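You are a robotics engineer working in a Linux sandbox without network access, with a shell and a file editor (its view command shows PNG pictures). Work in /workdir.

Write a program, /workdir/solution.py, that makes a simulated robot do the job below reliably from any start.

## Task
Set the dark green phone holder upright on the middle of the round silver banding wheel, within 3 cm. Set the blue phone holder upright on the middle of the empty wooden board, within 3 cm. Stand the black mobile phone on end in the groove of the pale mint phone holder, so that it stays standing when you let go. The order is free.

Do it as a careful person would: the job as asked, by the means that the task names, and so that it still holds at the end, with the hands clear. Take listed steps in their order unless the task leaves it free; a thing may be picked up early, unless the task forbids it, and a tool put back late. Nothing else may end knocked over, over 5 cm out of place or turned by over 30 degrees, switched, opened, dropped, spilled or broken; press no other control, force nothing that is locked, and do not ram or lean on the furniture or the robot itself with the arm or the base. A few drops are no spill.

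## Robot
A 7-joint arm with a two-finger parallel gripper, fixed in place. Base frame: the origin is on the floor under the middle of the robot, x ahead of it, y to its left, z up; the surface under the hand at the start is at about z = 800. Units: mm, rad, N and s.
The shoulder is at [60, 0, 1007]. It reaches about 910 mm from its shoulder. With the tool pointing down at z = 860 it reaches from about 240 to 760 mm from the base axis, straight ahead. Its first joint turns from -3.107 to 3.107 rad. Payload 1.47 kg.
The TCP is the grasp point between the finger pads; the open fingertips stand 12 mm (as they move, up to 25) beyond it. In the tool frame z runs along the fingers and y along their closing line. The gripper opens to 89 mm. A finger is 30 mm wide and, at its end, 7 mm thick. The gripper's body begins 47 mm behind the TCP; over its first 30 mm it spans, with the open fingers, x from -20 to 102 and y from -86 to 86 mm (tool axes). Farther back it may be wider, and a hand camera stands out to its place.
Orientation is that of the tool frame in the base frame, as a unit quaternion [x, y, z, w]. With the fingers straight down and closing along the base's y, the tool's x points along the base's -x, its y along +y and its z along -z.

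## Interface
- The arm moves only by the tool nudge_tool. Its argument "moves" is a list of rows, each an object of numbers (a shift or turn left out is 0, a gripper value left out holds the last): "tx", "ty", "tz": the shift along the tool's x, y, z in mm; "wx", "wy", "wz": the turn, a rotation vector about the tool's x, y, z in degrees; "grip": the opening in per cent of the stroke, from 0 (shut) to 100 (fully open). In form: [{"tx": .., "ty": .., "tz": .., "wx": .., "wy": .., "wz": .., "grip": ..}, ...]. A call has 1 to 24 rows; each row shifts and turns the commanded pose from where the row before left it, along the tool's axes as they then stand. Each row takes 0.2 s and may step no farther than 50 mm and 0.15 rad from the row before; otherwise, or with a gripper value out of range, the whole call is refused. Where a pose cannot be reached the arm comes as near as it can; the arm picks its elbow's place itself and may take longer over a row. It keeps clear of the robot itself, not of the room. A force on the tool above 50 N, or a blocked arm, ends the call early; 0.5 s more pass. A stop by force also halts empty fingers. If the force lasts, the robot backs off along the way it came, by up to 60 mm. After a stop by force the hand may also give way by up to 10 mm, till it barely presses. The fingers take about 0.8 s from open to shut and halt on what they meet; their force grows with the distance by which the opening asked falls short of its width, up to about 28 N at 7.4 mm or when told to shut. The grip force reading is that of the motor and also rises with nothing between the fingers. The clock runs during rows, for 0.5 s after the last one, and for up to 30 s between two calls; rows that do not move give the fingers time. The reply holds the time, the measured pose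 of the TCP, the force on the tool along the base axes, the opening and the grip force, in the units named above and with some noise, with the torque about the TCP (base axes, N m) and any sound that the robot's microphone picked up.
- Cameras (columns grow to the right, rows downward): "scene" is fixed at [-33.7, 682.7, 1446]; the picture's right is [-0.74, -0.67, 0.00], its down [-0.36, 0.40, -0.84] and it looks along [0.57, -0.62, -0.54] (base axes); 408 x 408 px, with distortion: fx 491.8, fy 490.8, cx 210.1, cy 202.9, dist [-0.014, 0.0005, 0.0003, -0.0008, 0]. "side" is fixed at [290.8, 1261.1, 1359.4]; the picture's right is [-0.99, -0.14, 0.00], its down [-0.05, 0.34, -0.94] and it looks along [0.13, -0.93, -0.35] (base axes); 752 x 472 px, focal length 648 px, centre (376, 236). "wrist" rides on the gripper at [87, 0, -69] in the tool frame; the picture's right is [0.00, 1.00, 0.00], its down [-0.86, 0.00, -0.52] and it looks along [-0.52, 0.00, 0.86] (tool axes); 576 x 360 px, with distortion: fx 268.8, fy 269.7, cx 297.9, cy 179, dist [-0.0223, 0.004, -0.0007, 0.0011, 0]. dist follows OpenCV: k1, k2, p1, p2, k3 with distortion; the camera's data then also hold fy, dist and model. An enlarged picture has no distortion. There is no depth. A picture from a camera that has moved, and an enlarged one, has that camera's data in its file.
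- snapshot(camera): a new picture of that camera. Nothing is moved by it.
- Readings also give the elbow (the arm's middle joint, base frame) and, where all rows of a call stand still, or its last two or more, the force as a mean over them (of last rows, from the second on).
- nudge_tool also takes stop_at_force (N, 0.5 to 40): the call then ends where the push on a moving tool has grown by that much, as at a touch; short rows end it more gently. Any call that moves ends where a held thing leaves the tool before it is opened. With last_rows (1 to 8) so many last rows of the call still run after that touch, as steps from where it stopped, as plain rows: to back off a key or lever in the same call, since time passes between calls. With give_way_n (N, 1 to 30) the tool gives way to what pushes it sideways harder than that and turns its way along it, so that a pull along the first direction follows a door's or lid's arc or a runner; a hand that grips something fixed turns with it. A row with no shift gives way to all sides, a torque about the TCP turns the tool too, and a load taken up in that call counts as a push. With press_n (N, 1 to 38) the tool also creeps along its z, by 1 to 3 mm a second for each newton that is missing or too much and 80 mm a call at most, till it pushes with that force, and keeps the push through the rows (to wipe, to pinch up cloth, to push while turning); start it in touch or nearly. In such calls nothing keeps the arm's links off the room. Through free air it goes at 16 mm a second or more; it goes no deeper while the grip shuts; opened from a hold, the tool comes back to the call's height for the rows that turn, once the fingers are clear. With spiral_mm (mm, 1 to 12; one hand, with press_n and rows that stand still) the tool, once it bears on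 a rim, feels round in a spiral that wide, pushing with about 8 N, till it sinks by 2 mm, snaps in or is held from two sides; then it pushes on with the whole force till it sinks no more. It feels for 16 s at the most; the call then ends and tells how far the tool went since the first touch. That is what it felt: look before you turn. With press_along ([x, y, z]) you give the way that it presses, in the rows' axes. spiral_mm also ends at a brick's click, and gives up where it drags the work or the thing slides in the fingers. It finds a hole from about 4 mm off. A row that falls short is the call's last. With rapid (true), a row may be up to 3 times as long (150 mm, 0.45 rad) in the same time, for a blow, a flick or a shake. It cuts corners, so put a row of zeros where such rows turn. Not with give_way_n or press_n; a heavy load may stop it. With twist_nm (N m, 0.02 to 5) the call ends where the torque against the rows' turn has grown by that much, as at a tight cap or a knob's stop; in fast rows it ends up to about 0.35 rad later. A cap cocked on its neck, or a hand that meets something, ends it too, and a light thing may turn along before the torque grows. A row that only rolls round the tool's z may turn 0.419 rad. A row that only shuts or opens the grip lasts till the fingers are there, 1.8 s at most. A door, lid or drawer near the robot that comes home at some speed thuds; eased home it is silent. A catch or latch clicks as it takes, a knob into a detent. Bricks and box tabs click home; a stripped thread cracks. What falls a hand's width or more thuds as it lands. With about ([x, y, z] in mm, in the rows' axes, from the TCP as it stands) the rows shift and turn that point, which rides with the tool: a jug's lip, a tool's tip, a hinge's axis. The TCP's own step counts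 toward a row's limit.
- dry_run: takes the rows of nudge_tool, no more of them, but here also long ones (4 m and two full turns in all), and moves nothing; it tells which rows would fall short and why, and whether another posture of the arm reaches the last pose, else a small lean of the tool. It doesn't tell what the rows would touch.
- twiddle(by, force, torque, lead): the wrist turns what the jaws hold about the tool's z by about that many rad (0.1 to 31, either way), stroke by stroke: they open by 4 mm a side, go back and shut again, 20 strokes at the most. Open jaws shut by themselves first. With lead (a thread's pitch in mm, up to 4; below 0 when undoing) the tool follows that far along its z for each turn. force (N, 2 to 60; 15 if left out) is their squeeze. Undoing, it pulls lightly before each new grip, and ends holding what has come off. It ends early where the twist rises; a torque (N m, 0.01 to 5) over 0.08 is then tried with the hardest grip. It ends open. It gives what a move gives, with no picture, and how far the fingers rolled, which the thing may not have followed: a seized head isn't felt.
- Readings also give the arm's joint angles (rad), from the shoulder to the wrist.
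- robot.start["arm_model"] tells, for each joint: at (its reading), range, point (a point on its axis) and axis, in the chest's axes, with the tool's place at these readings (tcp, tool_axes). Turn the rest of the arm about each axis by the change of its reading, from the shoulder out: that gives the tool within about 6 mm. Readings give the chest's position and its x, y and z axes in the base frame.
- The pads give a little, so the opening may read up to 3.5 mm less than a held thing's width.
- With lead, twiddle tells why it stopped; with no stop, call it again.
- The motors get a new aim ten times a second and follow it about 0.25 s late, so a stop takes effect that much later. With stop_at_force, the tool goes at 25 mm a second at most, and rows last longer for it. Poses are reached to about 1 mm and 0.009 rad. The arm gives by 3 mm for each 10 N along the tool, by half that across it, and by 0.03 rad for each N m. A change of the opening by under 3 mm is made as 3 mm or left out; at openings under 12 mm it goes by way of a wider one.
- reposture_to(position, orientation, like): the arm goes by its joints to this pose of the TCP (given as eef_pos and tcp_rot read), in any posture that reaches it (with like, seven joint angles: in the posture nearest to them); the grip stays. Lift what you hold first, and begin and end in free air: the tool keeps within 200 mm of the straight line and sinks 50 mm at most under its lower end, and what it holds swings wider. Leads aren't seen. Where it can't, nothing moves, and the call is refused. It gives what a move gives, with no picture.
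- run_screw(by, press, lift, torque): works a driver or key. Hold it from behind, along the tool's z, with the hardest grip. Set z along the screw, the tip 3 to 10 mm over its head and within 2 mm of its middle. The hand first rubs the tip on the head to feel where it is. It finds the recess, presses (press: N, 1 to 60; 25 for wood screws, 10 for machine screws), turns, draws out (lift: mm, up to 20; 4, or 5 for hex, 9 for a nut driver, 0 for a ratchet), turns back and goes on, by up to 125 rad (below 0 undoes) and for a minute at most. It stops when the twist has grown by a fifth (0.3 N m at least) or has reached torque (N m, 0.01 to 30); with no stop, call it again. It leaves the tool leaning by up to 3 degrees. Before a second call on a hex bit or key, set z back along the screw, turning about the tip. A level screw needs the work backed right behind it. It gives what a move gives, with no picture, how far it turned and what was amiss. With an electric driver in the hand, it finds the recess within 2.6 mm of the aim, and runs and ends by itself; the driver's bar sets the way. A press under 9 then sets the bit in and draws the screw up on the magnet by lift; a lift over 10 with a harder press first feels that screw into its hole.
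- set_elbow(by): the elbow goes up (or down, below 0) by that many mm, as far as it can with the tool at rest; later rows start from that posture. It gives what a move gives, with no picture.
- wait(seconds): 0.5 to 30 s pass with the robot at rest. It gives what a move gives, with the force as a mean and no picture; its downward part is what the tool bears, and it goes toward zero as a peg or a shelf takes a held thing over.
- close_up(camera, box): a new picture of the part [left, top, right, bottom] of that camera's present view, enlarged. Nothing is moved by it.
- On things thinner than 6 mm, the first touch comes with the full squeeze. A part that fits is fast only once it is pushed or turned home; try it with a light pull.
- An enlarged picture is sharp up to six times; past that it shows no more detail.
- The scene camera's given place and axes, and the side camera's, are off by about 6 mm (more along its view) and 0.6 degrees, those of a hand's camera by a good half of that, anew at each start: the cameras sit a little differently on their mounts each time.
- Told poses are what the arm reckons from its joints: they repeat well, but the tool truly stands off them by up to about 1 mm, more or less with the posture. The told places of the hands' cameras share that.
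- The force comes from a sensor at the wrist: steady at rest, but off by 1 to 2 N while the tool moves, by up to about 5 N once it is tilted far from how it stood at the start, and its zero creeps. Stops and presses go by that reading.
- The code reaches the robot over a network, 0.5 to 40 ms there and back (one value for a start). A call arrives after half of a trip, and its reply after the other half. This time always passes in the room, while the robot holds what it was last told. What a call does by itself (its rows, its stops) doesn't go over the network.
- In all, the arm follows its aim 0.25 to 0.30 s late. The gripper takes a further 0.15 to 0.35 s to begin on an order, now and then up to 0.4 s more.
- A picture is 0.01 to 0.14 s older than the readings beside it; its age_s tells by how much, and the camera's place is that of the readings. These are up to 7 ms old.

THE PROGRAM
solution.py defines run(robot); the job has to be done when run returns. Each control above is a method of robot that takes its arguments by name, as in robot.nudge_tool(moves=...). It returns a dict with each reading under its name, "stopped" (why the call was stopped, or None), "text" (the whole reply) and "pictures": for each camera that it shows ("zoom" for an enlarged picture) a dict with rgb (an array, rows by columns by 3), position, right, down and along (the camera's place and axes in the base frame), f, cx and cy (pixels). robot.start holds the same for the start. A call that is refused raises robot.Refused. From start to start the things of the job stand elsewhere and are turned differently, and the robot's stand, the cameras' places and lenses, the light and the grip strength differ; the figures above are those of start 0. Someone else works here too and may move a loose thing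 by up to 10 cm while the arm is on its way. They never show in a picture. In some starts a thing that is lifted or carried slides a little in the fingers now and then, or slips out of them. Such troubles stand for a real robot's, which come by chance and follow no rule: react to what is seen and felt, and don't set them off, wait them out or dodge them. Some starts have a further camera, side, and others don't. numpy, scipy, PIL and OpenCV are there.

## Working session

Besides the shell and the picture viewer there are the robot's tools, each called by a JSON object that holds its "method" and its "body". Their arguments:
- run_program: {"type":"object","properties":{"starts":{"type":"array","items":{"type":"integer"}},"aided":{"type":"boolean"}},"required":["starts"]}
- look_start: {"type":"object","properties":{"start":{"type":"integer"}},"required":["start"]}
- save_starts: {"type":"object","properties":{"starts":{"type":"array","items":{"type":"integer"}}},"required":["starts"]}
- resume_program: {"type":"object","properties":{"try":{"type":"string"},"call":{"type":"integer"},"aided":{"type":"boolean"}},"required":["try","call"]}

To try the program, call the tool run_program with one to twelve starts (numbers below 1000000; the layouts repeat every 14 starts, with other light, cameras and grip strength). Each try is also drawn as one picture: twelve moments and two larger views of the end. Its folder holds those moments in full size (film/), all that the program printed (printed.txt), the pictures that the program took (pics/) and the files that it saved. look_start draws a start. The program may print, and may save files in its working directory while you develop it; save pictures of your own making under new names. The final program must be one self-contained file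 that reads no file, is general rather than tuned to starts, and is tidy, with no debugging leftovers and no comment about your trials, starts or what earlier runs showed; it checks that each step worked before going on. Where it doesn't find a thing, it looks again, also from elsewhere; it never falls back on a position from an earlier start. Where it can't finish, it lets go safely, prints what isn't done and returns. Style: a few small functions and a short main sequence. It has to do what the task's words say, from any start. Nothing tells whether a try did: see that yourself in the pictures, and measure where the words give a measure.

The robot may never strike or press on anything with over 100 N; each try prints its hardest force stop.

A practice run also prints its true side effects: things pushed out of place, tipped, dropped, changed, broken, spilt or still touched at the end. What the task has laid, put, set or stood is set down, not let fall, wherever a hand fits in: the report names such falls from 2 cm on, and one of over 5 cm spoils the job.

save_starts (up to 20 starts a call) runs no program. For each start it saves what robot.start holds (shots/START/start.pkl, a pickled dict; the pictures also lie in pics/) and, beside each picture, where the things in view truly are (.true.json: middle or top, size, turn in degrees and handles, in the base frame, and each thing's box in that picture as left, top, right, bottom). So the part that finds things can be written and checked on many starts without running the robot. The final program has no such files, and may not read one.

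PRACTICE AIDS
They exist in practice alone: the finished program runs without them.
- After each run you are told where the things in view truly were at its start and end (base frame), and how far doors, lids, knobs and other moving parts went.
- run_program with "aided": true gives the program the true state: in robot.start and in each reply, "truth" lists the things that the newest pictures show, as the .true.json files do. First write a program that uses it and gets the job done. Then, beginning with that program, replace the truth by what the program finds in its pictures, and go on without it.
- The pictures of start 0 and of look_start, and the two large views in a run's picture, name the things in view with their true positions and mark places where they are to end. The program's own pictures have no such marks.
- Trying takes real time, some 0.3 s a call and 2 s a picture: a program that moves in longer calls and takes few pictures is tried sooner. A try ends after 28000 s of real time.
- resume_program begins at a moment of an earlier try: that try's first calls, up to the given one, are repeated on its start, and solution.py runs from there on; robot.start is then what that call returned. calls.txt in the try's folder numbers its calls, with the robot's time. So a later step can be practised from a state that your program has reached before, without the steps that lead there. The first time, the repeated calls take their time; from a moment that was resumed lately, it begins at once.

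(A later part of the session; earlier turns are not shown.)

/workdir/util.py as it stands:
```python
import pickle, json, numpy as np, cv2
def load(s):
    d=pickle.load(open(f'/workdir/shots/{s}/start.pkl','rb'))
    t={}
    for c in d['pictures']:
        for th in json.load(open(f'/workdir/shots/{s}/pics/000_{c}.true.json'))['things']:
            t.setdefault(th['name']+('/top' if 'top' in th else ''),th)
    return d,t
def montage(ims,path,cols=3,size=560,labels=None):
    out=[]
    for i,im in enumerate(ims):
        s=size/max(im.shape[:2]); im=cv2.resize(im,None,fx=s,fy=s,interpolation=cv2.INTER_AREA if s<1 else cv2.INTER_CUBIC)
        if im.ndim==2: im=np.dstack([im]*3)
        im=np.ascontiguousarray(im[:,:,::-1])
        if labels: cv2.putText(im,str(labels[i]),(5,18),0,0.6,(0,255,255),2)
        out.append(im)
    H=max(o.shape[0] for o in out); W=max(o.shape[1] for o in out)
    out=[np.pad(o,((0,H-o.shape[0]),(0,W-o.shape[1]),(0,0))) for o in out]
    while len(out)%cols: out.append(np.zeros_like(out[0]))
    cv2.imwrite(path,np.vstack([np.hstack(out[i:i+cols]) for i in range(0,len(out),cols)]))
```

{"method": "run_program", "body": {"starts": [2002,2003,2004,2005,2006,2007,2008,2009,2010,2011,2012,2013]}}

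```text
start 2002: the program ran to its end; ended at 348 s after 254 calls; force stops 0; side effects: none; picture: runs/025_start2002/film.png
truly, at the start (base frame, mm): dark green phone holder middle [589.0, 169.0, 817.0], turned -41.0 degrees; banding wheel top top [640.0, -170.0, 860.0], turned -90.0 degrees; blue phone holder middle [715.0, 147.0, 818.0], turned 52.0 degrees; ware board top [344.0, 82.0, 812.0], turned 90.0 degrees; mobile phone middle [556.0, 351.0, 805.0], turned -7.0 degrees; mint phone holder groove top [430.0, 350.0, 806.0], turned -90.0 degrees; mint phone holder middle [430.0, 358.0, 820.0], turned -90.0 degrees; ware board middle [344.0, 82.0, 806.0], turned 90.0 degrees; clay slab middle [520.0, 680.0, 815.0]; slab board middle [565.0, 680.0, 806.0], turned -90.0 degrees
truly, at the end (base frame, mm): dark green phone holder middle [639.0, -171.0, 877.0], turned -41.0 degrees; banding wheel top top [640.0, -170.0, 860.0], turned -90.0 degrees; blue phone holder middle [344.0, 85.0, 830.0], turned 145.0 degrees; ware board top [344.0, 82.0, 812.0], turned 90.0 degrees; mobile phone middle [429.0, 377.0, 878.0], turned 0.0 degrees; mint phone holder groove top [430.0, 350.0, 806.0], turned -90.0 degrees; needle tool middle [561.0, 21.0, 805.0], turned -138.0 degrees; lime green phone holder middle [775.0, 325.0, 820.0], turned -171.0 degrees; mint phone holder middle [430.0, 358.0, 820.0], turned -90.0 degrees; banding wheel middle [640.0, -170.0, 854.0], turned to -0.3 degrees (shut 0.0, open 360.0); lime glaze jar lid middle [965.0, 220.0, 889.0], turned -90.0 degrees; mint glaze jar lid middle [973.0, 105.0, 889.0], turned -96.0 degrees; ware board middle [344.0, 82.0, 806.0], turned 90.0 degrees; black glaze brush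 middle [814.0, -75.0, 806.0], turned -87.0 degrees; banding wheel base middle [640.0, -170.0, 820.0], turned -90.0 degrees
truly, parts that move: banding wheel turns from 0 (shut) to 360 (open) degrees: 0 at the start, -0.3 to 0 on the way, -0.3 at the end; kiln door latch turns from 0 (shut) to 90 (open) degrees: -0 at the start, -0 to -0 on the way, -0 at the end; kiln power switch turns from -12 (shut) to 12 (open) degrees: -12 at the start, -12 to -12 on the way, -12 at the end; phone side button slides from 0 (shut) to 1 (open) mm: -0 at the start, -0 to -0 on the way, -0 at the end; volume down button slides from 0 (shut) to 1 (open) mm: -0 at the start, -0 to -0 on the way, -0 at the end; volume up button slides from 0 (shut) to 1 (open) mm: -0 at the start, -0 to -0 on the way, -0 at the end
Setback: the blue holder has slid in the fingers
Done: both holders are in place and the phone stands in the groove.

start 2003: the program ran to its end; ended at 339 s after 254 calls; force stops 0; side effects: none; picture: runs/025_start2003/film.png
truly, at the start (base frame, mm): dark green phone holder middle [705.0, 256.0, 817.0], turned 82.0 degrees; banding wheel top top [690.0, -170.0, 860.0], turned -90.0 degrees; blue phone holder middle [753.0, 76.0, 818.0], turned 134.0 degrees; ware board top [368.0, -89.0, 812.0], turned -85.0 degrees; mobile phone middle [565.0, 178.0, 805.0], turned -35.0 degrees; mint phone holder groove top [480.0, 350.0, 806.0], turned -90.0 degrees; mint phone holder middle [480.0, 358.0, 820.0], turned -90.0 degrees; clay slab middle [570.0, 680.0, 815.0]
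truly, at the end (base frame, mm): dark green phone holder middle [690.0, -172.0, 877.0], turned 85.0 degrees; banding wheel top top [690.0, -170.0, 860.0], turned -89.0 degrees; blue phone holder middle [368.0, -85.0, 830.0], turned 134.0 degrees; ware board top [368.0, -89.0, 812.0], turned -85.0 degrees; mobile phone middle [478.0, 379.0, 878.0], turned 2.0 degrees; mint phone holder groove top [480.0, 352.0, 806.0], turned -88.0 degrees; needle tool middle [611.0, 21.0, 805.0], turned -138.0 degrees; phone side button middle [517.0, 389.0, 898.0], slid to -0.0 (shut 0.0, open 1.0); mint phone holder middle [480.0, 360.0, 820.0], turned -88.0 degrees; lime green phone holder middle [825.0, 325.0, 820.0], turned -171.0 degrees; banding wheel middle [690.0, -170.0, 854.0], turned to 0.9 degrees (shut 0.0, open 360.0)
truly, parts that move: banding wheel turns from 0 (shut) to 360 (open) degrees: 0 at the start, 0 to 0.9 on the way, 0.9 at the end; kiln door latch turns from 0 (shut) to 90 (open) degrees: -0 at the start, -0 to -0 on the way, -0 at the end; kiln power switch turns from -12 (shut) to 12 (open) degrees: -12 at the start, -12 to -12 on the way, -12 at the end; phone side button slides from 0 (shut) to 1 (open) mm: -0 at the start, -0 to -0 on the way, -0 at the end; volume down button slides from 0 (shut) to 1 (open) mm: -0 at the start, -0 to -0 on the way, -0 at the end; volume up button slides from 0 (shut) to 1 (open) mm: -0 at the start, -0 to -0 on the way, -0 at the end
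Setback: a move was stopped: stopped in row 7: the held thing left the tool; the commanded pose is now the measured one
Done: both holders are in place and the phone stands in the groove.

start 2004: the program ran to its end; ended at 287 s after 206 calls; force stops 0; side effects: none; picture: runs/025_start2004/film.png
truly, at the start (base frame, mm): dark green phone holder middle [734.0, 132.0, 817.0], turned 74.0 degrees; banding wheel top top [640.0, -120.0, 860.0], turned -90.0 degrees; blue phone holder middle [695.0, 249.0, 818.0], turned 4.0 degrees; ware board top [316.0, 61.0, 812.0], turned -84.0 degrees; mobile phone middle [586.0, 305.0, 806.0], turned -3.0 degrees; mint phone holder groove top [430.0, 400.0, 806.0], turned -90.0 degrees; mint phone holder middle [430.0, 408.0, 820.0], turned -90.0 degrees; ware board middle [316.0, 61.0, 806.0], turned -84.0 degrees
truly, at the end (base frame, mm): dark green phone holder middle [640.0, -121.0, 877.0], turned 74.0 degrees; banding wheel top top [640.0, -120.0, 860.0], turned -91.0 degrees; blue phone holder middle [314.0, 60.0, 830.0], turned -117.0 degrees; ware board top [316.0, 61.0, 812.0], turned -84.0 degrees; mobile phone middle [430.0, 428.0, 878.0], turned 0.0 degrees; mint phone holder groove top [430.0, 401.0, 806.0], turned -90.0 degrees; needle tool middle [561.0, 71.0, 805.0], turned -138.0 degrees; banding wheel middle [640.0, -120.0, 854.0], turned to -0.6 degrees (shut 0.0, open 360.0); lime green phone holder middle [775.0, 375.0, 820.0], turned -171.0 degrees; black glaze brush middle [814.0, -25.0, 806.0], turned -87.0 degrees; banding wheel base middle [640.0, -120.0, 820.0], turned -90.0 degrees; mint glaze jar lid middle [973.0, 155.0, 889.0], turned -96.0 degrees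; lime glaze jar lid middle [965.0, 270.0, 889.0], turned -90.0 degrees; red glaze brush middle [859.0, -20.0, 806.0], turned -82.0 degrees; mint phone holder middle [430.0, 409.0, 820.0], turned -90.0 degrees; ware board middle [316.0, 61.0, 806.0], turned -84.0 degrees
truly, parts that move: banding wheel turns from 0 (shut) to 360 (open) degrees: 0 at the start, -0.7 to 0 on the way, -0.6 at the end; kiln door latch turns from 0 (shut) to 90 (open) degrees: -0 at the start, -0 to -0 on the way, -0 at the end; kiln power switch turns from -12 (shut) to 12 (open) degrees: -12 at the start, -12 to -12 on the way, -12 at the end; phone side button slides from 0 (shut) to 1 (open) mm: -0 at the start, -0 to -0 on the way, -0 at the end; volume down button slides from 0 (shut) to 1 (open) mm: -0 at the start, -0 to -0 on the way, -0 at the end; volume up button slides from 0 (shut) to 1 (open) mm: -0 at the start, -0 to -0 on the way, -0 at the end
Done: both holders are in place and the phone stands in the groove.

start 2005: the program ran to its end; ended at 337 s after 246 calls; force stops 0; side effects: none; picture: runs/025_start2005/film.png
truly, at the start (base frame, mm): dark green phone holder middle [729.0, 236.0, 817.0], turned -93.0 degrees; banding wheel top top [690.0, -170.0, 860.0], turned -90.0 degrees; blue phone holder middle [765.0, -5.0, 818.0], turned -25.0 degrees; ware board top [351.0, -98.0, 812.0], turned -168.0 degrees; mobile phone middle [636.0, 255.0, 806.0], turned -3.0 degrees; mint phone holder groove top [480.0, 350.0, 806.0], turned -90.0 degrees; mint phone holder middle [480.0, 358.0, 820.0], turned -90.0 degrees
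truly, at the end (base frame, mm): dark green phone holder middle [690.0, -169.0, 877.0], turned -93.0 degrees; banding wheel top top [690.0, -170.0, 860.0], turned -91.0 degrees; blue phone holder middle [349.0, -100.0, 830.0], turned 125.0 degrees; ware board top [351.0, -98.0, 812.0], turned -168.0 degrees; mobile phone middle [478.0, 378.0, 878.0], turned 0.0 degrees; mint phone holder groove top [480.0, 351.0, 806.0], turned -90.0 degrees; needle tool middle [611.0, 21.0, 805.0], turned -138.0 degrees; mint phone holder middle [480.0, 359.0, 820.0], turned -90.0 degrees; lime green phone holder middle [825.0, 325.0, 820.0], turned -171.0 degrees; banding wheel middle [690.0, -170.0, 854.0], turned to -0.7 degrees (shut 0.0, open 360.0)
truly, parts that move: banding wheel turns from 0 (shut) to 360 (open) degrees: 0 at the start, -0.7 to 0 on the way, -0.7 at the end; kiln door latch turns from 0 (shut) to 90 (open) degrees: -0 at the start, -0 to -0 on the way, -0 at the end; kiln power switch turns from -12 (shut) to 12 (open) degrees: -12 at the start, -12 to -12 on the way, -12 at the end; phone side button slides from 0 (shut) to 1 (open) mm: -0 at the start, -0 to -0 on the way, -0 at the end; volume down button slides from 0 (shut) to 1 (open) mm: -0 at the start, -0 to -0 on the way, -0 at the end; volume up button slides from 0 (shut) to 1 (open) mm: -0 at the start, -0 to -0 on the way, -0 at the end
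Setback: a move was stopped: stopped in row 6: the held thing left the tool; the commanded pose is now the measured one
Done: both holders are in place and the phone stands in the groove.

start 2006: the program ran to its end; ended at 284 s after 213 calls; force stops 0; side effects: none; picture: runs/025_start2006/film.png
truly, at the start (base frame, mm): dark green phone holder middle [803.0, 158.0, 817.0], turned -138.0 degrees; banding wheel top top [640.0, -220.0, 860.0], turned -90.0 degrees; blue phone holder middle [709.0, 37.0, 818.0], turned -118.0 degrees; ware board top [352.0, -94.0, 812.0], turned -99.0 degrees; mobile phone middle [581.0, 351.0, 805.0], turned 143.0 degrees; mint phone holder groove top [430.0, 300.0, 806.0], turned -90.0 degrees; mint phone holder middle [430.0, 308.0, 820.0], turned -90.0 degrees; needle tool middle [561.0, -29.0, 805.0], turned -138.0 degrees; lime green phone holder middle [775.0, 275.0, 820.0], turned -171.0 degrees
truly, at the end (base frame, mm): dark green phone holder middle [641.0, -220.0, 877.0], turned -137.0 degrees; banding wheel top top [640.0, -220.0, 860.0], turned -90.0 degrees; blue phone holder middle [352.0, -94.0, 830.0], turned -147.0 degrees; ware board top [352.0, -94.0, 812.0], turned -99.0 degrees; mobile phone middle [431.0, 326.0, 878.0], turned -1.0 degrees; mint phone holder groove top [430.0, 299.0, 806.0], turned -91.0 degrees; needle tool middle [561.0, -29.0, 805.0], turned -138.0 degrees; lime green phone holder middle [775.0, 275.0, 820.0], turned -171.0 degrees; mint phone holder middle [430.0, 307.0, 820.0], turned -91.0 degrees; lime glaze jar lid middle [965.0, 170.0, 889.0], turned -90.0 degrees; mint glaze jar lid middle [973.0, 55.0, 889.0], turned -96.0 degrees; green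 glaze jar lid middle [973.0, 285.0, 889.0], turned -81.0 degrees; lime glaze jar middle [965.0, 170.0, 846.0], turned -90.0 degrees
truly, parts that move: banding wheel turns from 0 (shut) to 360 (open) degrees: 0 at the start, -0.1 to 0 on the way, -0 at the end; volume down button slides from 0 (shut) to 1 (open) mm: -0 at the start, -0 to -0 on the way, -0 at the end; volume up button slides from 0 (shut) to 1 (open) mm: -0 at the start, -0 to -0 on the way, -0 at the end; phone side button slides from 0 (shut) to 1 (open) mm: -0 at the start, -0 to -0 on the way, -0 at the end
Done: both holders are in place and the phone stands in the groove.

start 2007: the program ran to its end; ended at 475 s after 340 calls; force stops 0; side effects: none; picture: runs/025_start2007/film.png
truly, at the start (base frame, mm): dark green phone holder middle [693.0, -21.0, 817.0], turned 113.0 degrees; banding wheel top top [640.0, -220.0, 860.0], turned -90.0 degrees; blue phone holder middle [600.0, 184.0, 818.0], turned 40.0 degrees; ware board top [322.0, -73.0, 812.0], turned -93.0 degrees; mobile phone middle [620.0, 327.0, 805.0], turned -125.0 degrees; mint phone holder groove top [430.0, 300.0, 806.0], turned -90.0 degrees; ware board middle [322.0, -73.0, 806.0], turned -93.0 degrees; needle tool middle [561.0, -29.0, 805.0], turned -138.0 degrees; mint phone holder middle [430.0, 308.0, 820.0], turned -90.0 degrees; banding wheel middle [640.0, -220.0, 854.0], turned to 0.0 degrees (shut 0.0, open 360.0)
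truly, at the end (base frame, mm): dark green phone holder middle [639.0, -220.0, 877.0], turned 115.0 degrees; banding wheel top top [640.0, -220.0, 860.0], turned -91.0 degrees; blue phone holder middle [321.0, -72.0, 830.0], turned 131.0 degrees; ware board top [322.0, -73.0, 812.0], turned -93.0 degrees; mobile phone middle [428.0, 326.0, 878.0], turned 1.0 degrees; mint phone holder groove top [428.0, 299.0, 806.0], turned -89.0 degrees; needle tool middle [561.0, -29.0, 805.0], turned -138.0 degrees; lime green phone holder middle [775.0, 275.0, 820.0], turned -171.0 degrees; mint phone holder middle [428.0, 307.0, 820.0], turned -89.0 degrees; lime glaze jar lid middle [965.0, 170.0, 889.0], turned -90.0 degrees; mint glaze jar lid middle [973.0, 55.0, 889.0], turned -96.0 degrees; green glaze jar lid middle [973.0, 285.0, 889.0], turned -81.0 degrees; lime glaze jar middle [965.0, 170.0, 846.0], turned -90.0 degrees
truly, parts that move: banding wheel turns from 0 (shut) to 360 (open) degrees: 0 at the start, -1.4 to 0.5 on the way, -1.4 at the end; kiln door latch turns from 0 (shut) to 90 (open) degrees: -0 at the start, -0 to -0 on the way, -0 at the end; kiln power switch turns from -12 (shut) to 12 (open) degrees: -12 at the start, -12 to -12 on the way, -12 at the end; phone side button slides from 0 (shut) to 1 (open) mm: -0 at the start, -0 to -0 on the way, -0 at the end; volume down button slides from 0 (shut) to 1 (open) mm: -0 at the start, -0 to -0 on the way, -0 at the end; volume up button slides from 0 (shut) to 1 (open) mm: -0 at the start, -0 to -0 on the way, -0 at the end
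Setback: a move was stopped: stopped in row 7: the held thing left the tool; the commanded pose is now the measured one
Setback: a move was stopped: stopped in row 8: the held thing left the tool; the commanded pose is now the measured one
Setback: a move was stopped: stopped in row 10: the held thing left the tool; the commanded pose is now the measured one
Done: both holders are in place and the phone stands in the groove.

start 2008: the program ran to its end; ended at 298 s after 215 calls; force stops 0; side effects: none; picture: runs/025_start2008/film.png
truly, at the start (base frame, mm): dark green phone holder middle [704.0, 264.0, 817.0], turned -92.0 degrees; banding wheel top top [640.0, -120.0, 860.0], turned -90.0 degrees; blue phone holder middle [807.0, 194.0, 818.0], turned 81.0 degrees; ware board top [304.0, 114.0, 812.0], turned -106.0 degrees; mobile phone middle [551.0, 263.0, 805.0], turned -32.0 degrees; mint phone holder groove top [430.0, 400.0, 806.0], turned -90.0 degrees; ware board middle [304.0, 114.0, 806.0], turned -106.0 degrees; needle tool middle [561.0, 71.0, 805.0], turned -138.0 degrees; banding wheel middle [640.0, -120.0, 854.0], turned to 0.0 degrees (shut 0.0, open 360.0); banding wheel base middle [640.0, -120.0, 820.0], turned -90.0 degrees
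truly, at the end (base frame, mm): dark green phone holder middle [641.0, -120.0, 877.0], turned -92.0 degrees; banding wheel top top [640.0, -120.0, 860.0], turned -90.0 degrees; blue phone holder middle [306.0, 116.0, 830.0], turned -7.0 degrees; ware board top [304.0, 114.0, 812.0], turned -106.0 degrees; mobile phone middle [431.0, 427.0, 878.0], turned -1.0 degrees; mint phone holder groove top [430.0, 400.0, 806.0], turned -91.0 degrees; needle tool middle [561.0, 71.0, 805.0], turned -138.0 degrees; banding wheel middle [640.0, -120.0, 854.0], turned to 0.2 degrees (shut 0.0, open 360.0); lime green phone holder middle [775.0, 375.0, 820.0], turned -171.0 degrees; black glaze brush middle [814.0, -25.0, 806.0], turned -87.0 degrees; banding wheel base middle [640.0, -120.0, 820.0], turned -90.0 degrees; mint glaze jar lid middle [973.0, 155.0, 889.0], turned -96.0 degrees; lime glaze jar lid middle [965.0, 270.0, 889.0], turned -90.0 degrees; red glaze brush middle [859.0, -20.0, 806.0], turned -82.0 degrees; mint phone holder middle [430.0, 408.0, 820.0], turned -91.0 degrees; ware board middle [304.0, 114.0, 806.0], turned -106.0 degrees
truly, parts that move: banding wheel turns from 0 (shut) to 360 (open) degrees: 0 at the start, 0 to 0.3 on the way, 0.2 at the end; kiln door latch turns from 0 (shut) to 90 (open) degrees: -0 at the start, -0 to -0 on the way, -0 at the end; kiln power switch turns from -12 (shut) to 12 (open) degrees: -12 at the start, -12 to -12 on the way, -12 at the end; phone side button slides from 0 (shut) to 1 (open) mm: -0 at the start, -0 to -0 on the way, -0 at the end; volume down button slides from 0 (shut) to 1 (open) mm: -0 at the start, -0 to -0 on the way, -0 at the end; volume up button slides from 0 (shut) to 1 (open) mm: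 -0 at the start, -0 to -0 on the way, -0 at the end
Done: both holders are in place and the phone stands in the groove.

start 2009: the program ran to its end; ended at 292 s after 214 calls; force stops 0; side effects: none; picture: runs/025_start2009/film.png
truly, at the start (base frame, mm): dark green phone holder middle [700.0, 42.0, 817.0], turned -25.0 degrees; banding wheel top top [640.0, -170.0, 860.0], turned -90.0 degrees; blue phone holder middle [818.0, 212.0, 818.0], turned 163.0 degrees; ware board top [327.0, -93.0, 812.0], turned -115.0 degrees; mobile phone middle [591.0, 294.0, 805.0], turned 46.0 degrees; mint phone holder groove top [430.0, 350.0, 806.0], turned -90.0 degrees; bisque phone holder middle [500.0, -349.0, 818.0], turned -10.0 degrees; banding wheel middle [640.0, -170.0, 854.0], turned to 0.0 degrees (shut 0.0, open 360.0); ware board middle [327.0, -93.0, 806.0], turned -115.0 degrees; banding wheel base middle [640.0, -170.0, 820.0], turned -90.0 degrees; damp clay phone holder middle [639.0, -351.0, 819.0], turned 10.0 degrees; needle tool middle [561.0, 21.0, 805.0], turned -138.0 degrees; phone charging pad middle [580.0, -515.0, 805.0], turned -90.0 degrees; bisque test tile middle [780.0, -320.0, 803.0], turned -86.0 degrees
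truly, at the end (base frame, mm): dark green phone holder middle [639.0, -171.0, 877.0], turned -24.0 degrees; banding wheel top top [640.0, -170.0, 860.0], turned -90.0 degrees; blue phone holder middle [328.0, -96.0, 830.0], turned -77.0 degrees; ware board top [327.0, -93.0, 812.0], turned -115.0 degrees; mobile phone middle [430.0, 377.0, 878.0], turned 0.0 degrees; needle tool middle [561.0, 21.0, 805.0], turned -138.0 degrees; lime green phone holder middle [775.0, 325.0, 820.0], turned -171.0 degrees; banding wheel middle [640.0, -170.0, 854.0], turned to 0.3 degrees (shut 0.0, open 360.0); mint phone holder middle [430.0, 358.0, 820.0], turned -90.0 degrees; lime glaze jar lid middle [965.0, 220.0, 889.0], turned -90.0 degrees; mint glaze jar lid middle [973.0, 105.0, 889.0], turned -96.0 degrees; black glaze brush middle [814.0, -75.0, 806.0], turned -87.0 degrees; banding wheel base middle [640.0, -170.0, 820.0], turned -90.0 degrees
truly, parts that move: banding wheel turns from 0 (shut) to 360 (open) degrees: 0 at the start, 0 to 1.1 on the way, 0.3 at the end; kiln door latch turns from 0 (shut) to 90 (open) degrees: -0 at the start, -0 to -0 on the way, -0 at the end; kiln power switch turns from -12 (shut) to 12 (open) degrees: -12 at the start, -12 to -12 on the way, -12 at the end; volume down button slides from 0 (shut) to 1 (open) mm: -0 at the start, -0 to -0 on the way, -0 at the end; phone side button slides from 0 (shut) to 1 (open) mm: -0 at the start, -0 to -0 on the way, -0 at the end; volume up button slides from 0 (shut) to 1 (open) mm: -0 at the start, -0 to -0 on the way, -0 at the end
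Done: both holders are in place and the phone stands in the groove.

start 2010: the program ran to its end; ended at 280 s after 204 calls; force stops 0; side effects: none; picture: runs/025_start2010/film.png
truly, at the start (base frame, mm): dark green phone holder middle [679.0, 60.0, 817.0], turned -175.0 degrees; banding wheel top top [640.0, -170.0, 860.0], turned -90.0 degrees; blue phone holder middle [622.0, 381.0, 818.0], turned -56.0 degrees; ware board top [360.0, 107.0, 812.0], turned 96.0 degrees; mobile phone middle [586.0, 202.0, 805.0], turned 70.0 degrees; mint phone holder groove top [430.0, 350.0, 806.0], turned -90.0 degrees; bisque phone holder middle [500.0, -349.0, 818.0], turned -10.0 degrees; banding wheel middle [640.0, -170.0, 854.0], turned to 0.0 degrees (shut 0.0, open 360.0); banding wheel base middle [640.0, -170.0, 820.0], turned -90.0 degrees; damp clay phone holder middle [640.0, -351.0, 819.0], turned 10.0 degrees; needle tool middle [561.0, 21.0, 805.0], turned -138.0 degrees; ware board middle [360.0, 107.0, 806.0], turned 96.0 degrees
truly, at the end (base frame, mm): dark green phone holder middle [641.0, -170.0, 877.0], turned -174.0 degrees; banding wheel top top [640.0, -170.0, 860.0], turned -89.0 degrees; blue phone holder middle [360.0, 104.0, 830.0], turned -55.0 degrees; ware board top [360.0, 107.0, 812.0], turned 96.0 degrees; mobile phone middle [431.0, 377.0, 878.0], turned 0.0 degrees; needle tool middle [561.0, 21.0, 805.0], turned -138.0 degrees; phone side button middle [469.0, 386.0, 898.0], slid to -0.0 (shut 0.0, open 1.0); lime green phone holder middle [775.0, 325.0, 820.0], turned -171.0 degrees; ware board middle [360.0, 107.0, 806.0], turned 96.0 degrees; mint phone holder middle [430.0, 358.0, 820.0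], turned -90.0 degrees; banding wheel middle [640.0, -170.0, 854.0], turned to 0.8 degrees (shut 0.0, open 360.0); lime glaze jar lid middle [965.0, 220.0, 889.0], turned -90.0 degrees; mint glaze jar lid middle [973.0, 105.0, 889.0], turned -96.0 degrees; black glaze brush middle [814.0, -75.0, 806.0], turned -87.0 degrees; banding wheel base middle [640.0, -170.0, 820.0], turned -90.0 degrees
truly, parts that move: banding wheel turns from 0 (shut) to 360 (open) degrees: 0 at the start, 0 to 0.8 on the way, 0.8 at the end; volume up button slides from 0 (shut) to 1 (open) mm: -0 at the start, -0 to -0 on the way, -0 at the end; volume down button slides from 0 (shut) to 1 (open) mm: -0 at the start, -0 to -0 on the way, -0 at the end; kiln door latch turns from 0 (shut) to 90 (open) degrees: -0 at the start, -0 to -0 on the way, -0 at the end; phone side button slides from 0 (shut) to 1 (open) mm: -0 at the start, -0 to -0 on the way, -0 at the end
Done: both holders are in place and the phone stands in the groove.

start 2011: the program ran to its end; ended at 292 s after 214 calls; force stops 0; side effects: none; picture: runs/025_start2011/film.png
truly, at the start (base frame, mm): dark green phone holder middle [730.0, 88.0, 817.0], turned -83.0 degrees; banding wheel top top [640.0, -170.0, 860.0], turned -90.0 degrees; blue phone holder middle [854.0, 153.0, 818.0], turned -62.0 degrees; ware board top [352.0, 71.0, 812.0], turned 95.0 degrees; mobile phone middle [552.0, 350.0, 805.0], turned -161.0 degrees; mint phone holder groove top [430.0, 350.0, 806.0], turned -90.0 degrees; ware board middle [352.0, 71.0, 806.0], turned 95.0 degrees; needle tool middle [561.0, 21.0, 805.0], turned -138.0 degrees; banding wheel middle [640.0, -170.0, 854.0], turned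 to 0.0 degrees (shut 0.0, open 360.0); mint phone holder middle [430.0, 358.0, 820.0], turned -90.0 degrees; banding wheel base middle [640.0, -170.0, 820.0], turned -90.0 degrees
truly, at the end (base frame, mm): dark green phone holder middle [642.0, -171.0, 877.0], turned -84.0 degrees; banding wheel top top [640.0, -170.0, 860.0], turned -89.0 degrees; blue phone holder middle [355.0, 69.0, 830.0], turned 30.0 degrees; ware board top [352.0, 71.0, 812.0], turned 95.0 degrees; mobile phone middle [431.0, 377.0, 878.0], turned 0.0 degrees; needle tool middle [561.0, 21.0, 805.0], turned -138.0 degrees; lime green phone holder middle [775.0, 325.0, 820.0], turned -171.0 degrees; banding wheel middle [640.0, -170.0, 854.0], turned to 0.7 degrees (shut 0.0, open 360.0); mint phone holder middle [430.0, 358.0, 820.0], turned -90.0 degrees; lime glaze jar lid middle [965.0, 220.0, 889.0], turned -90.0 degrees; ware board middle [352.0, 71.0, 806.0], turned 95.0 degrees; mint glaze jar lid middle [973.0, 105.0, 889.0], turned -96.0 degrees; black glaze brush middle [814.0, -75.0, 806.0], turned -87.0 degrees; banding wheel base middle [640.0, -170.0, 820.0], turned -90.0 degrees
truly, parts that move: banding wheel turns from 0 (shut) to 360 (open) degrees: 0 at the start, 0 to 0.7 on the way, 0.7 at the end; kiln door latch turns from 0 (shut) to 90 (open) degrees: -0 at the start, -0 to -0 on the way, -0 at the end; volume down button slides from 0 (shut) to 1 (open) mm: -0 at the start, -0 to -0 on the way, -0 at the end; phone side button slides from 0 (shut) to 1 (open) mm: -0 at the start, -0 to -0 on the way, -0 at the end; volume up button slides from 0 (shut) to 1 (open) mm: -0 at the start, -0 to -0 on the way, -0 at the end
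Done: both holders are in place and the phone stands in the groove.

start 2012: the program ran to its end; ended at 296 s after 212 calls; force stops 0; side effects: none; picture: runs/025_start2012/film.png
truly, at the start (base frame, mm): dark green phone holder middle [735.0, -78.0, 817.0], turned -113.0 degrees; banding wheel top top [640.0, -370.0, 860.0], turned -90.0 degrees; blue phone holder middle [806.0, 225.0, 818.0], turned -89.0 degrees; ware board top [324.0, -253.0, 812.0], turned 6.0 degrees; mobile phone middle [599.0, 72.0, 805.0], turned 171.0 degrees; mint phone holder groove top [430.0, 150.0, 806.0], turned -90.0 degrees; ware board middle [324.0, -253.0, 806.0], turned 6.0 degrees; needle tool middle [561.0, -179.0, 805.0], turned -138.0 degrees; banding wheel middle [640.0, -370.0, 854.0], turned to 0.0 degrees (shut 0.0, open 360.0); banding wheel base middle [640.0, -370.0, 820.0], turned -90.0 degrees
truly, at the end (base frame, mm): dark green phone holder middle [640.0, -369.0, 877.0], turned -113.0 degrees; banding wheel top top [640.0, -370.0, 860.0], turned -89.0 degrees; blue phone holder middle [325.0, -255.0, 830.0], turned -29.0 degrees; ware board top [324.0, -253.0, 812.0], turned 6.0 degrees; mobile phone middle [430.0, 177.0, 878.0], turned 0.0 degrees; lime green phone holder middle [775.0, 125.0, 820.0], turned -171.0 degrees; mint phone holder middle [430.0, 158.0, 820.0], turned -90.0 degrees; green glaze jar lid middle [973.0, 135.0, 889.0], turned -81.0 degrees; blue glaze jar lid middle [965.0, 250.0, 889.0], turned -81.0 degrees; lime glaze jar lid middle [965.0, 20.0, 889.0], turned -90.0 degrees; thick dowel middle [789.0, 410.0, 813.0], turned -86.0 degrees; slab guide stick middle [630.0, 472.0, 815.0], turned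 -90.0 degrees; needle tool middle [561.0, -179.0, 805.0], turned -138.0 degrees
truly, parts that move: banding wheel turns from 0 (shut) to 360 (open) degrees: 0 at the start, 0 to 1 on the way, 0.7 at the end; volume up button slides from 0 (shut) to 1 (open) mm: -0 at the start, -0 to -0 on the way, -0 at the end; volume down button slides from 0 (shut) to 1 (open) mm: -0 at the start, -0 to -0 on the way, -0 at the end; phone side button slides from 0 (shut) to 1 (open) mm: -0 at the start, -0 to -0 on the way, -0 at the end
Done: both holders are in place and the phone stands in the groove.

start 2013: the program ran to its end; ended at 307 s after 221 calls; force stops 0; side effects: none; picture: runs/025_start2013/film.png
truly, at the start (base frame, mm): dark green phone holder middle [595.0, 437.0, 817.0], turned 74.0 degrees; banding wheel top top [690.0, -170.0, 860.0], turned -90.0 degrees; blue phone holder middle [910.0, 193.0, 818.0], turned -161.0 degrees; ware board top [379.0, -103.0, 812.0], turned 102.0 degrees; mobile phone middle [745.0, 111.0, 805.0], turned 167.0 degrees; mint phone holder groove top [480.0, 350.0, 806.0], turned -90.0 degrees; mint phone holder middle [480.0, 358.0, 820.0], turned -90.0 degrees
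truly, at the end (base frame, mm): dark green phone holder middle [688.0, -171.0, 877.0], turned 74.0 degrees; banding wheel top top [690.0, -170.0, 860.0], turned -91.0 degrees; blue phone holder middle [377.0, -107.0, 830.0], turned -101.0 degrees; ware board top [379.0, -103.0, 812.0], turned 102.0 degrees; mobile phone middle [480.0, 377.0, 878.0], turned 0.0 degrees; mint phone holder groove top [480.0, 350.0, 806.0], turned -90.0 degrees; needle tool middle [611.0, 21.0, 805.0], turned -138.0 degrees; mint phone holder middle [480.0, 358.0, 820.0], turned -90.0 degrees; lime green phone holder middle [825.0, 325.0, 820.0], turned -171.0 degrees; banding wheel middle [690.0, -170.0, 854.0], turned to -0.8 degrees (shut 0.0, open 360.0)
truly, parts that move: banding wheel turns from 0 (shut) to 360 (open) degrees: 0 at the start, -0.9 to 0 on the way, -0.8 at the end; phone side button slides from 0 (shut) to 1 (open) mm: -0 at the start, -0 to -0 on the way, -0 at the end; volume up button slides from 0 (shut) to 1 (open) mm: -0 at the start, -0 to -0 on the way, -0 at the end
Done: both holders are in place and the phone stands in the groove.
```

```bash
cd /workdir; python3 - <<'EOF'
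import glob,cv2,numpy as np
from util import montage
fs=sorted(glob.glob('runs/025_*/film.png'))
ims=[cv2.imread(f)[600:1000,120:520,::-1] for f in fs]
montage(ims,'/tmp/m.png',cols=4,size=400,labels=[f[14:18] for f in fs])
EOF
md5sum solution.py runs/025_start2013/solution.py
```

```text
12be28e17c4d3bacd813cc53d18770fa  solution.py
12be28e17c4d3bacd813cc53d18770fa  runs/025_start2013/solution.py
```

View /tmp/m.png

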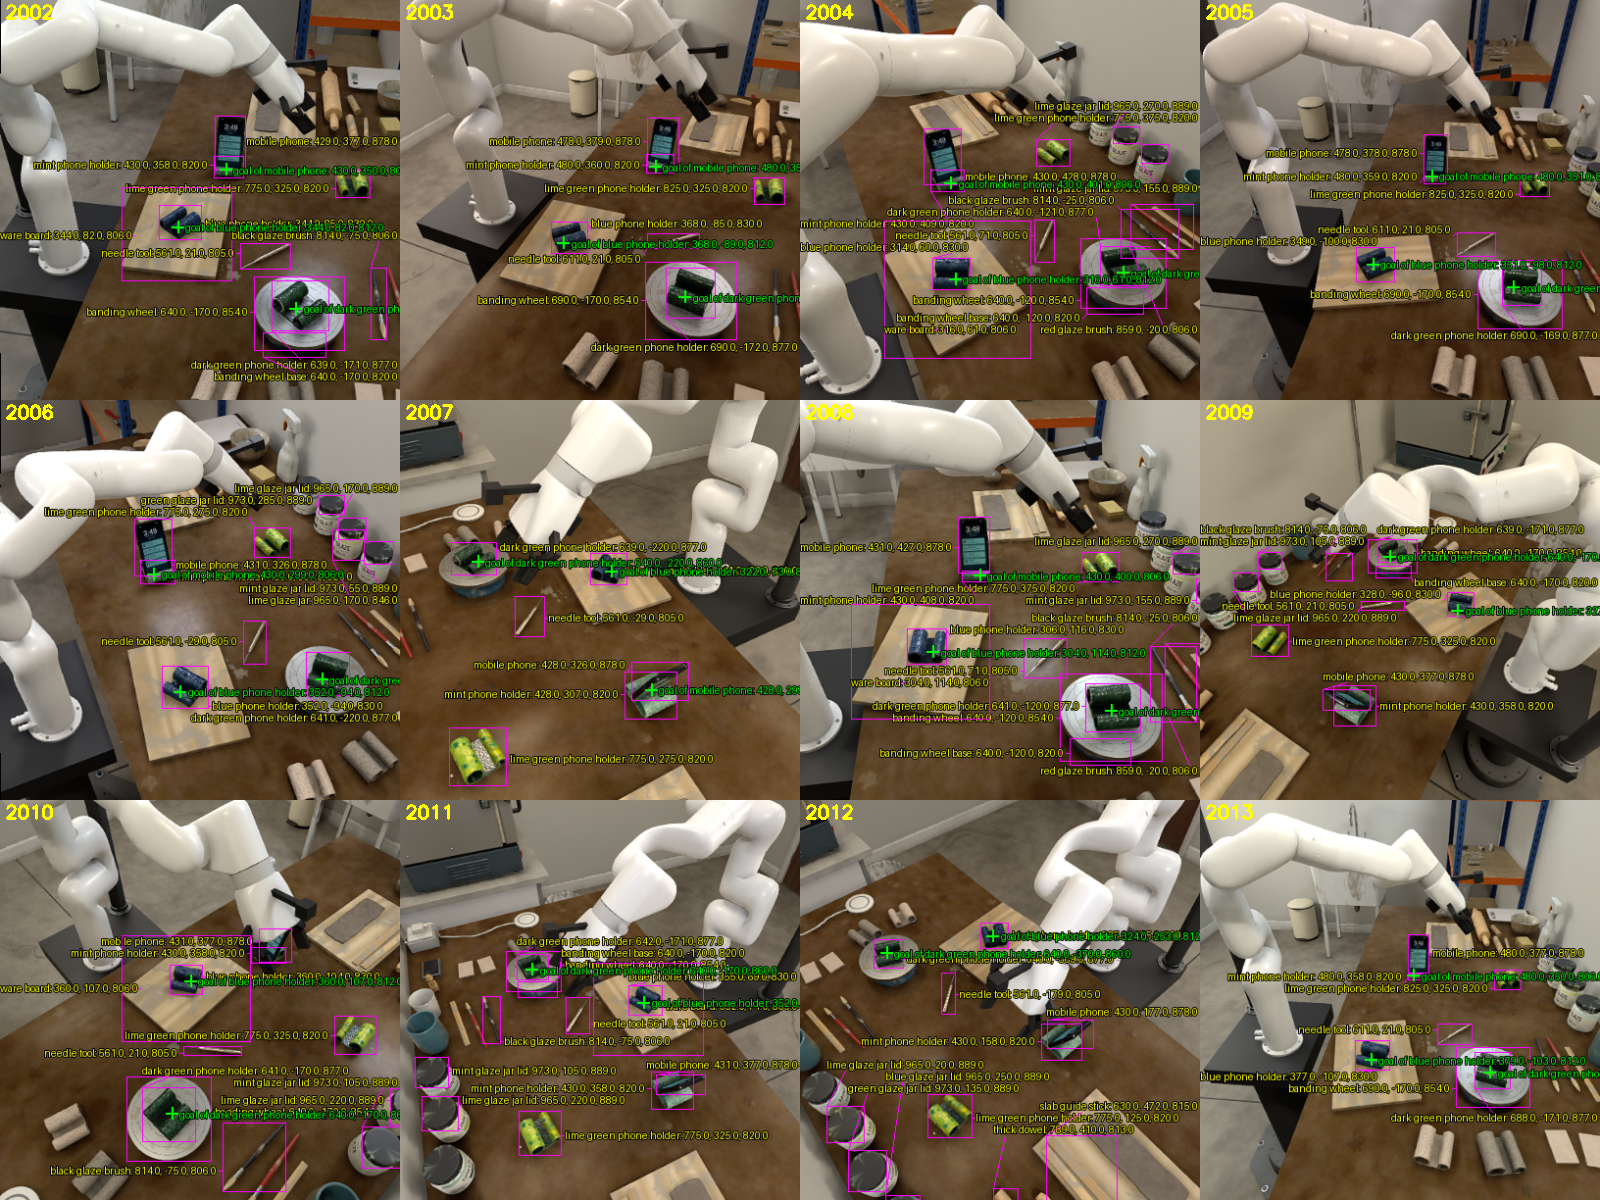

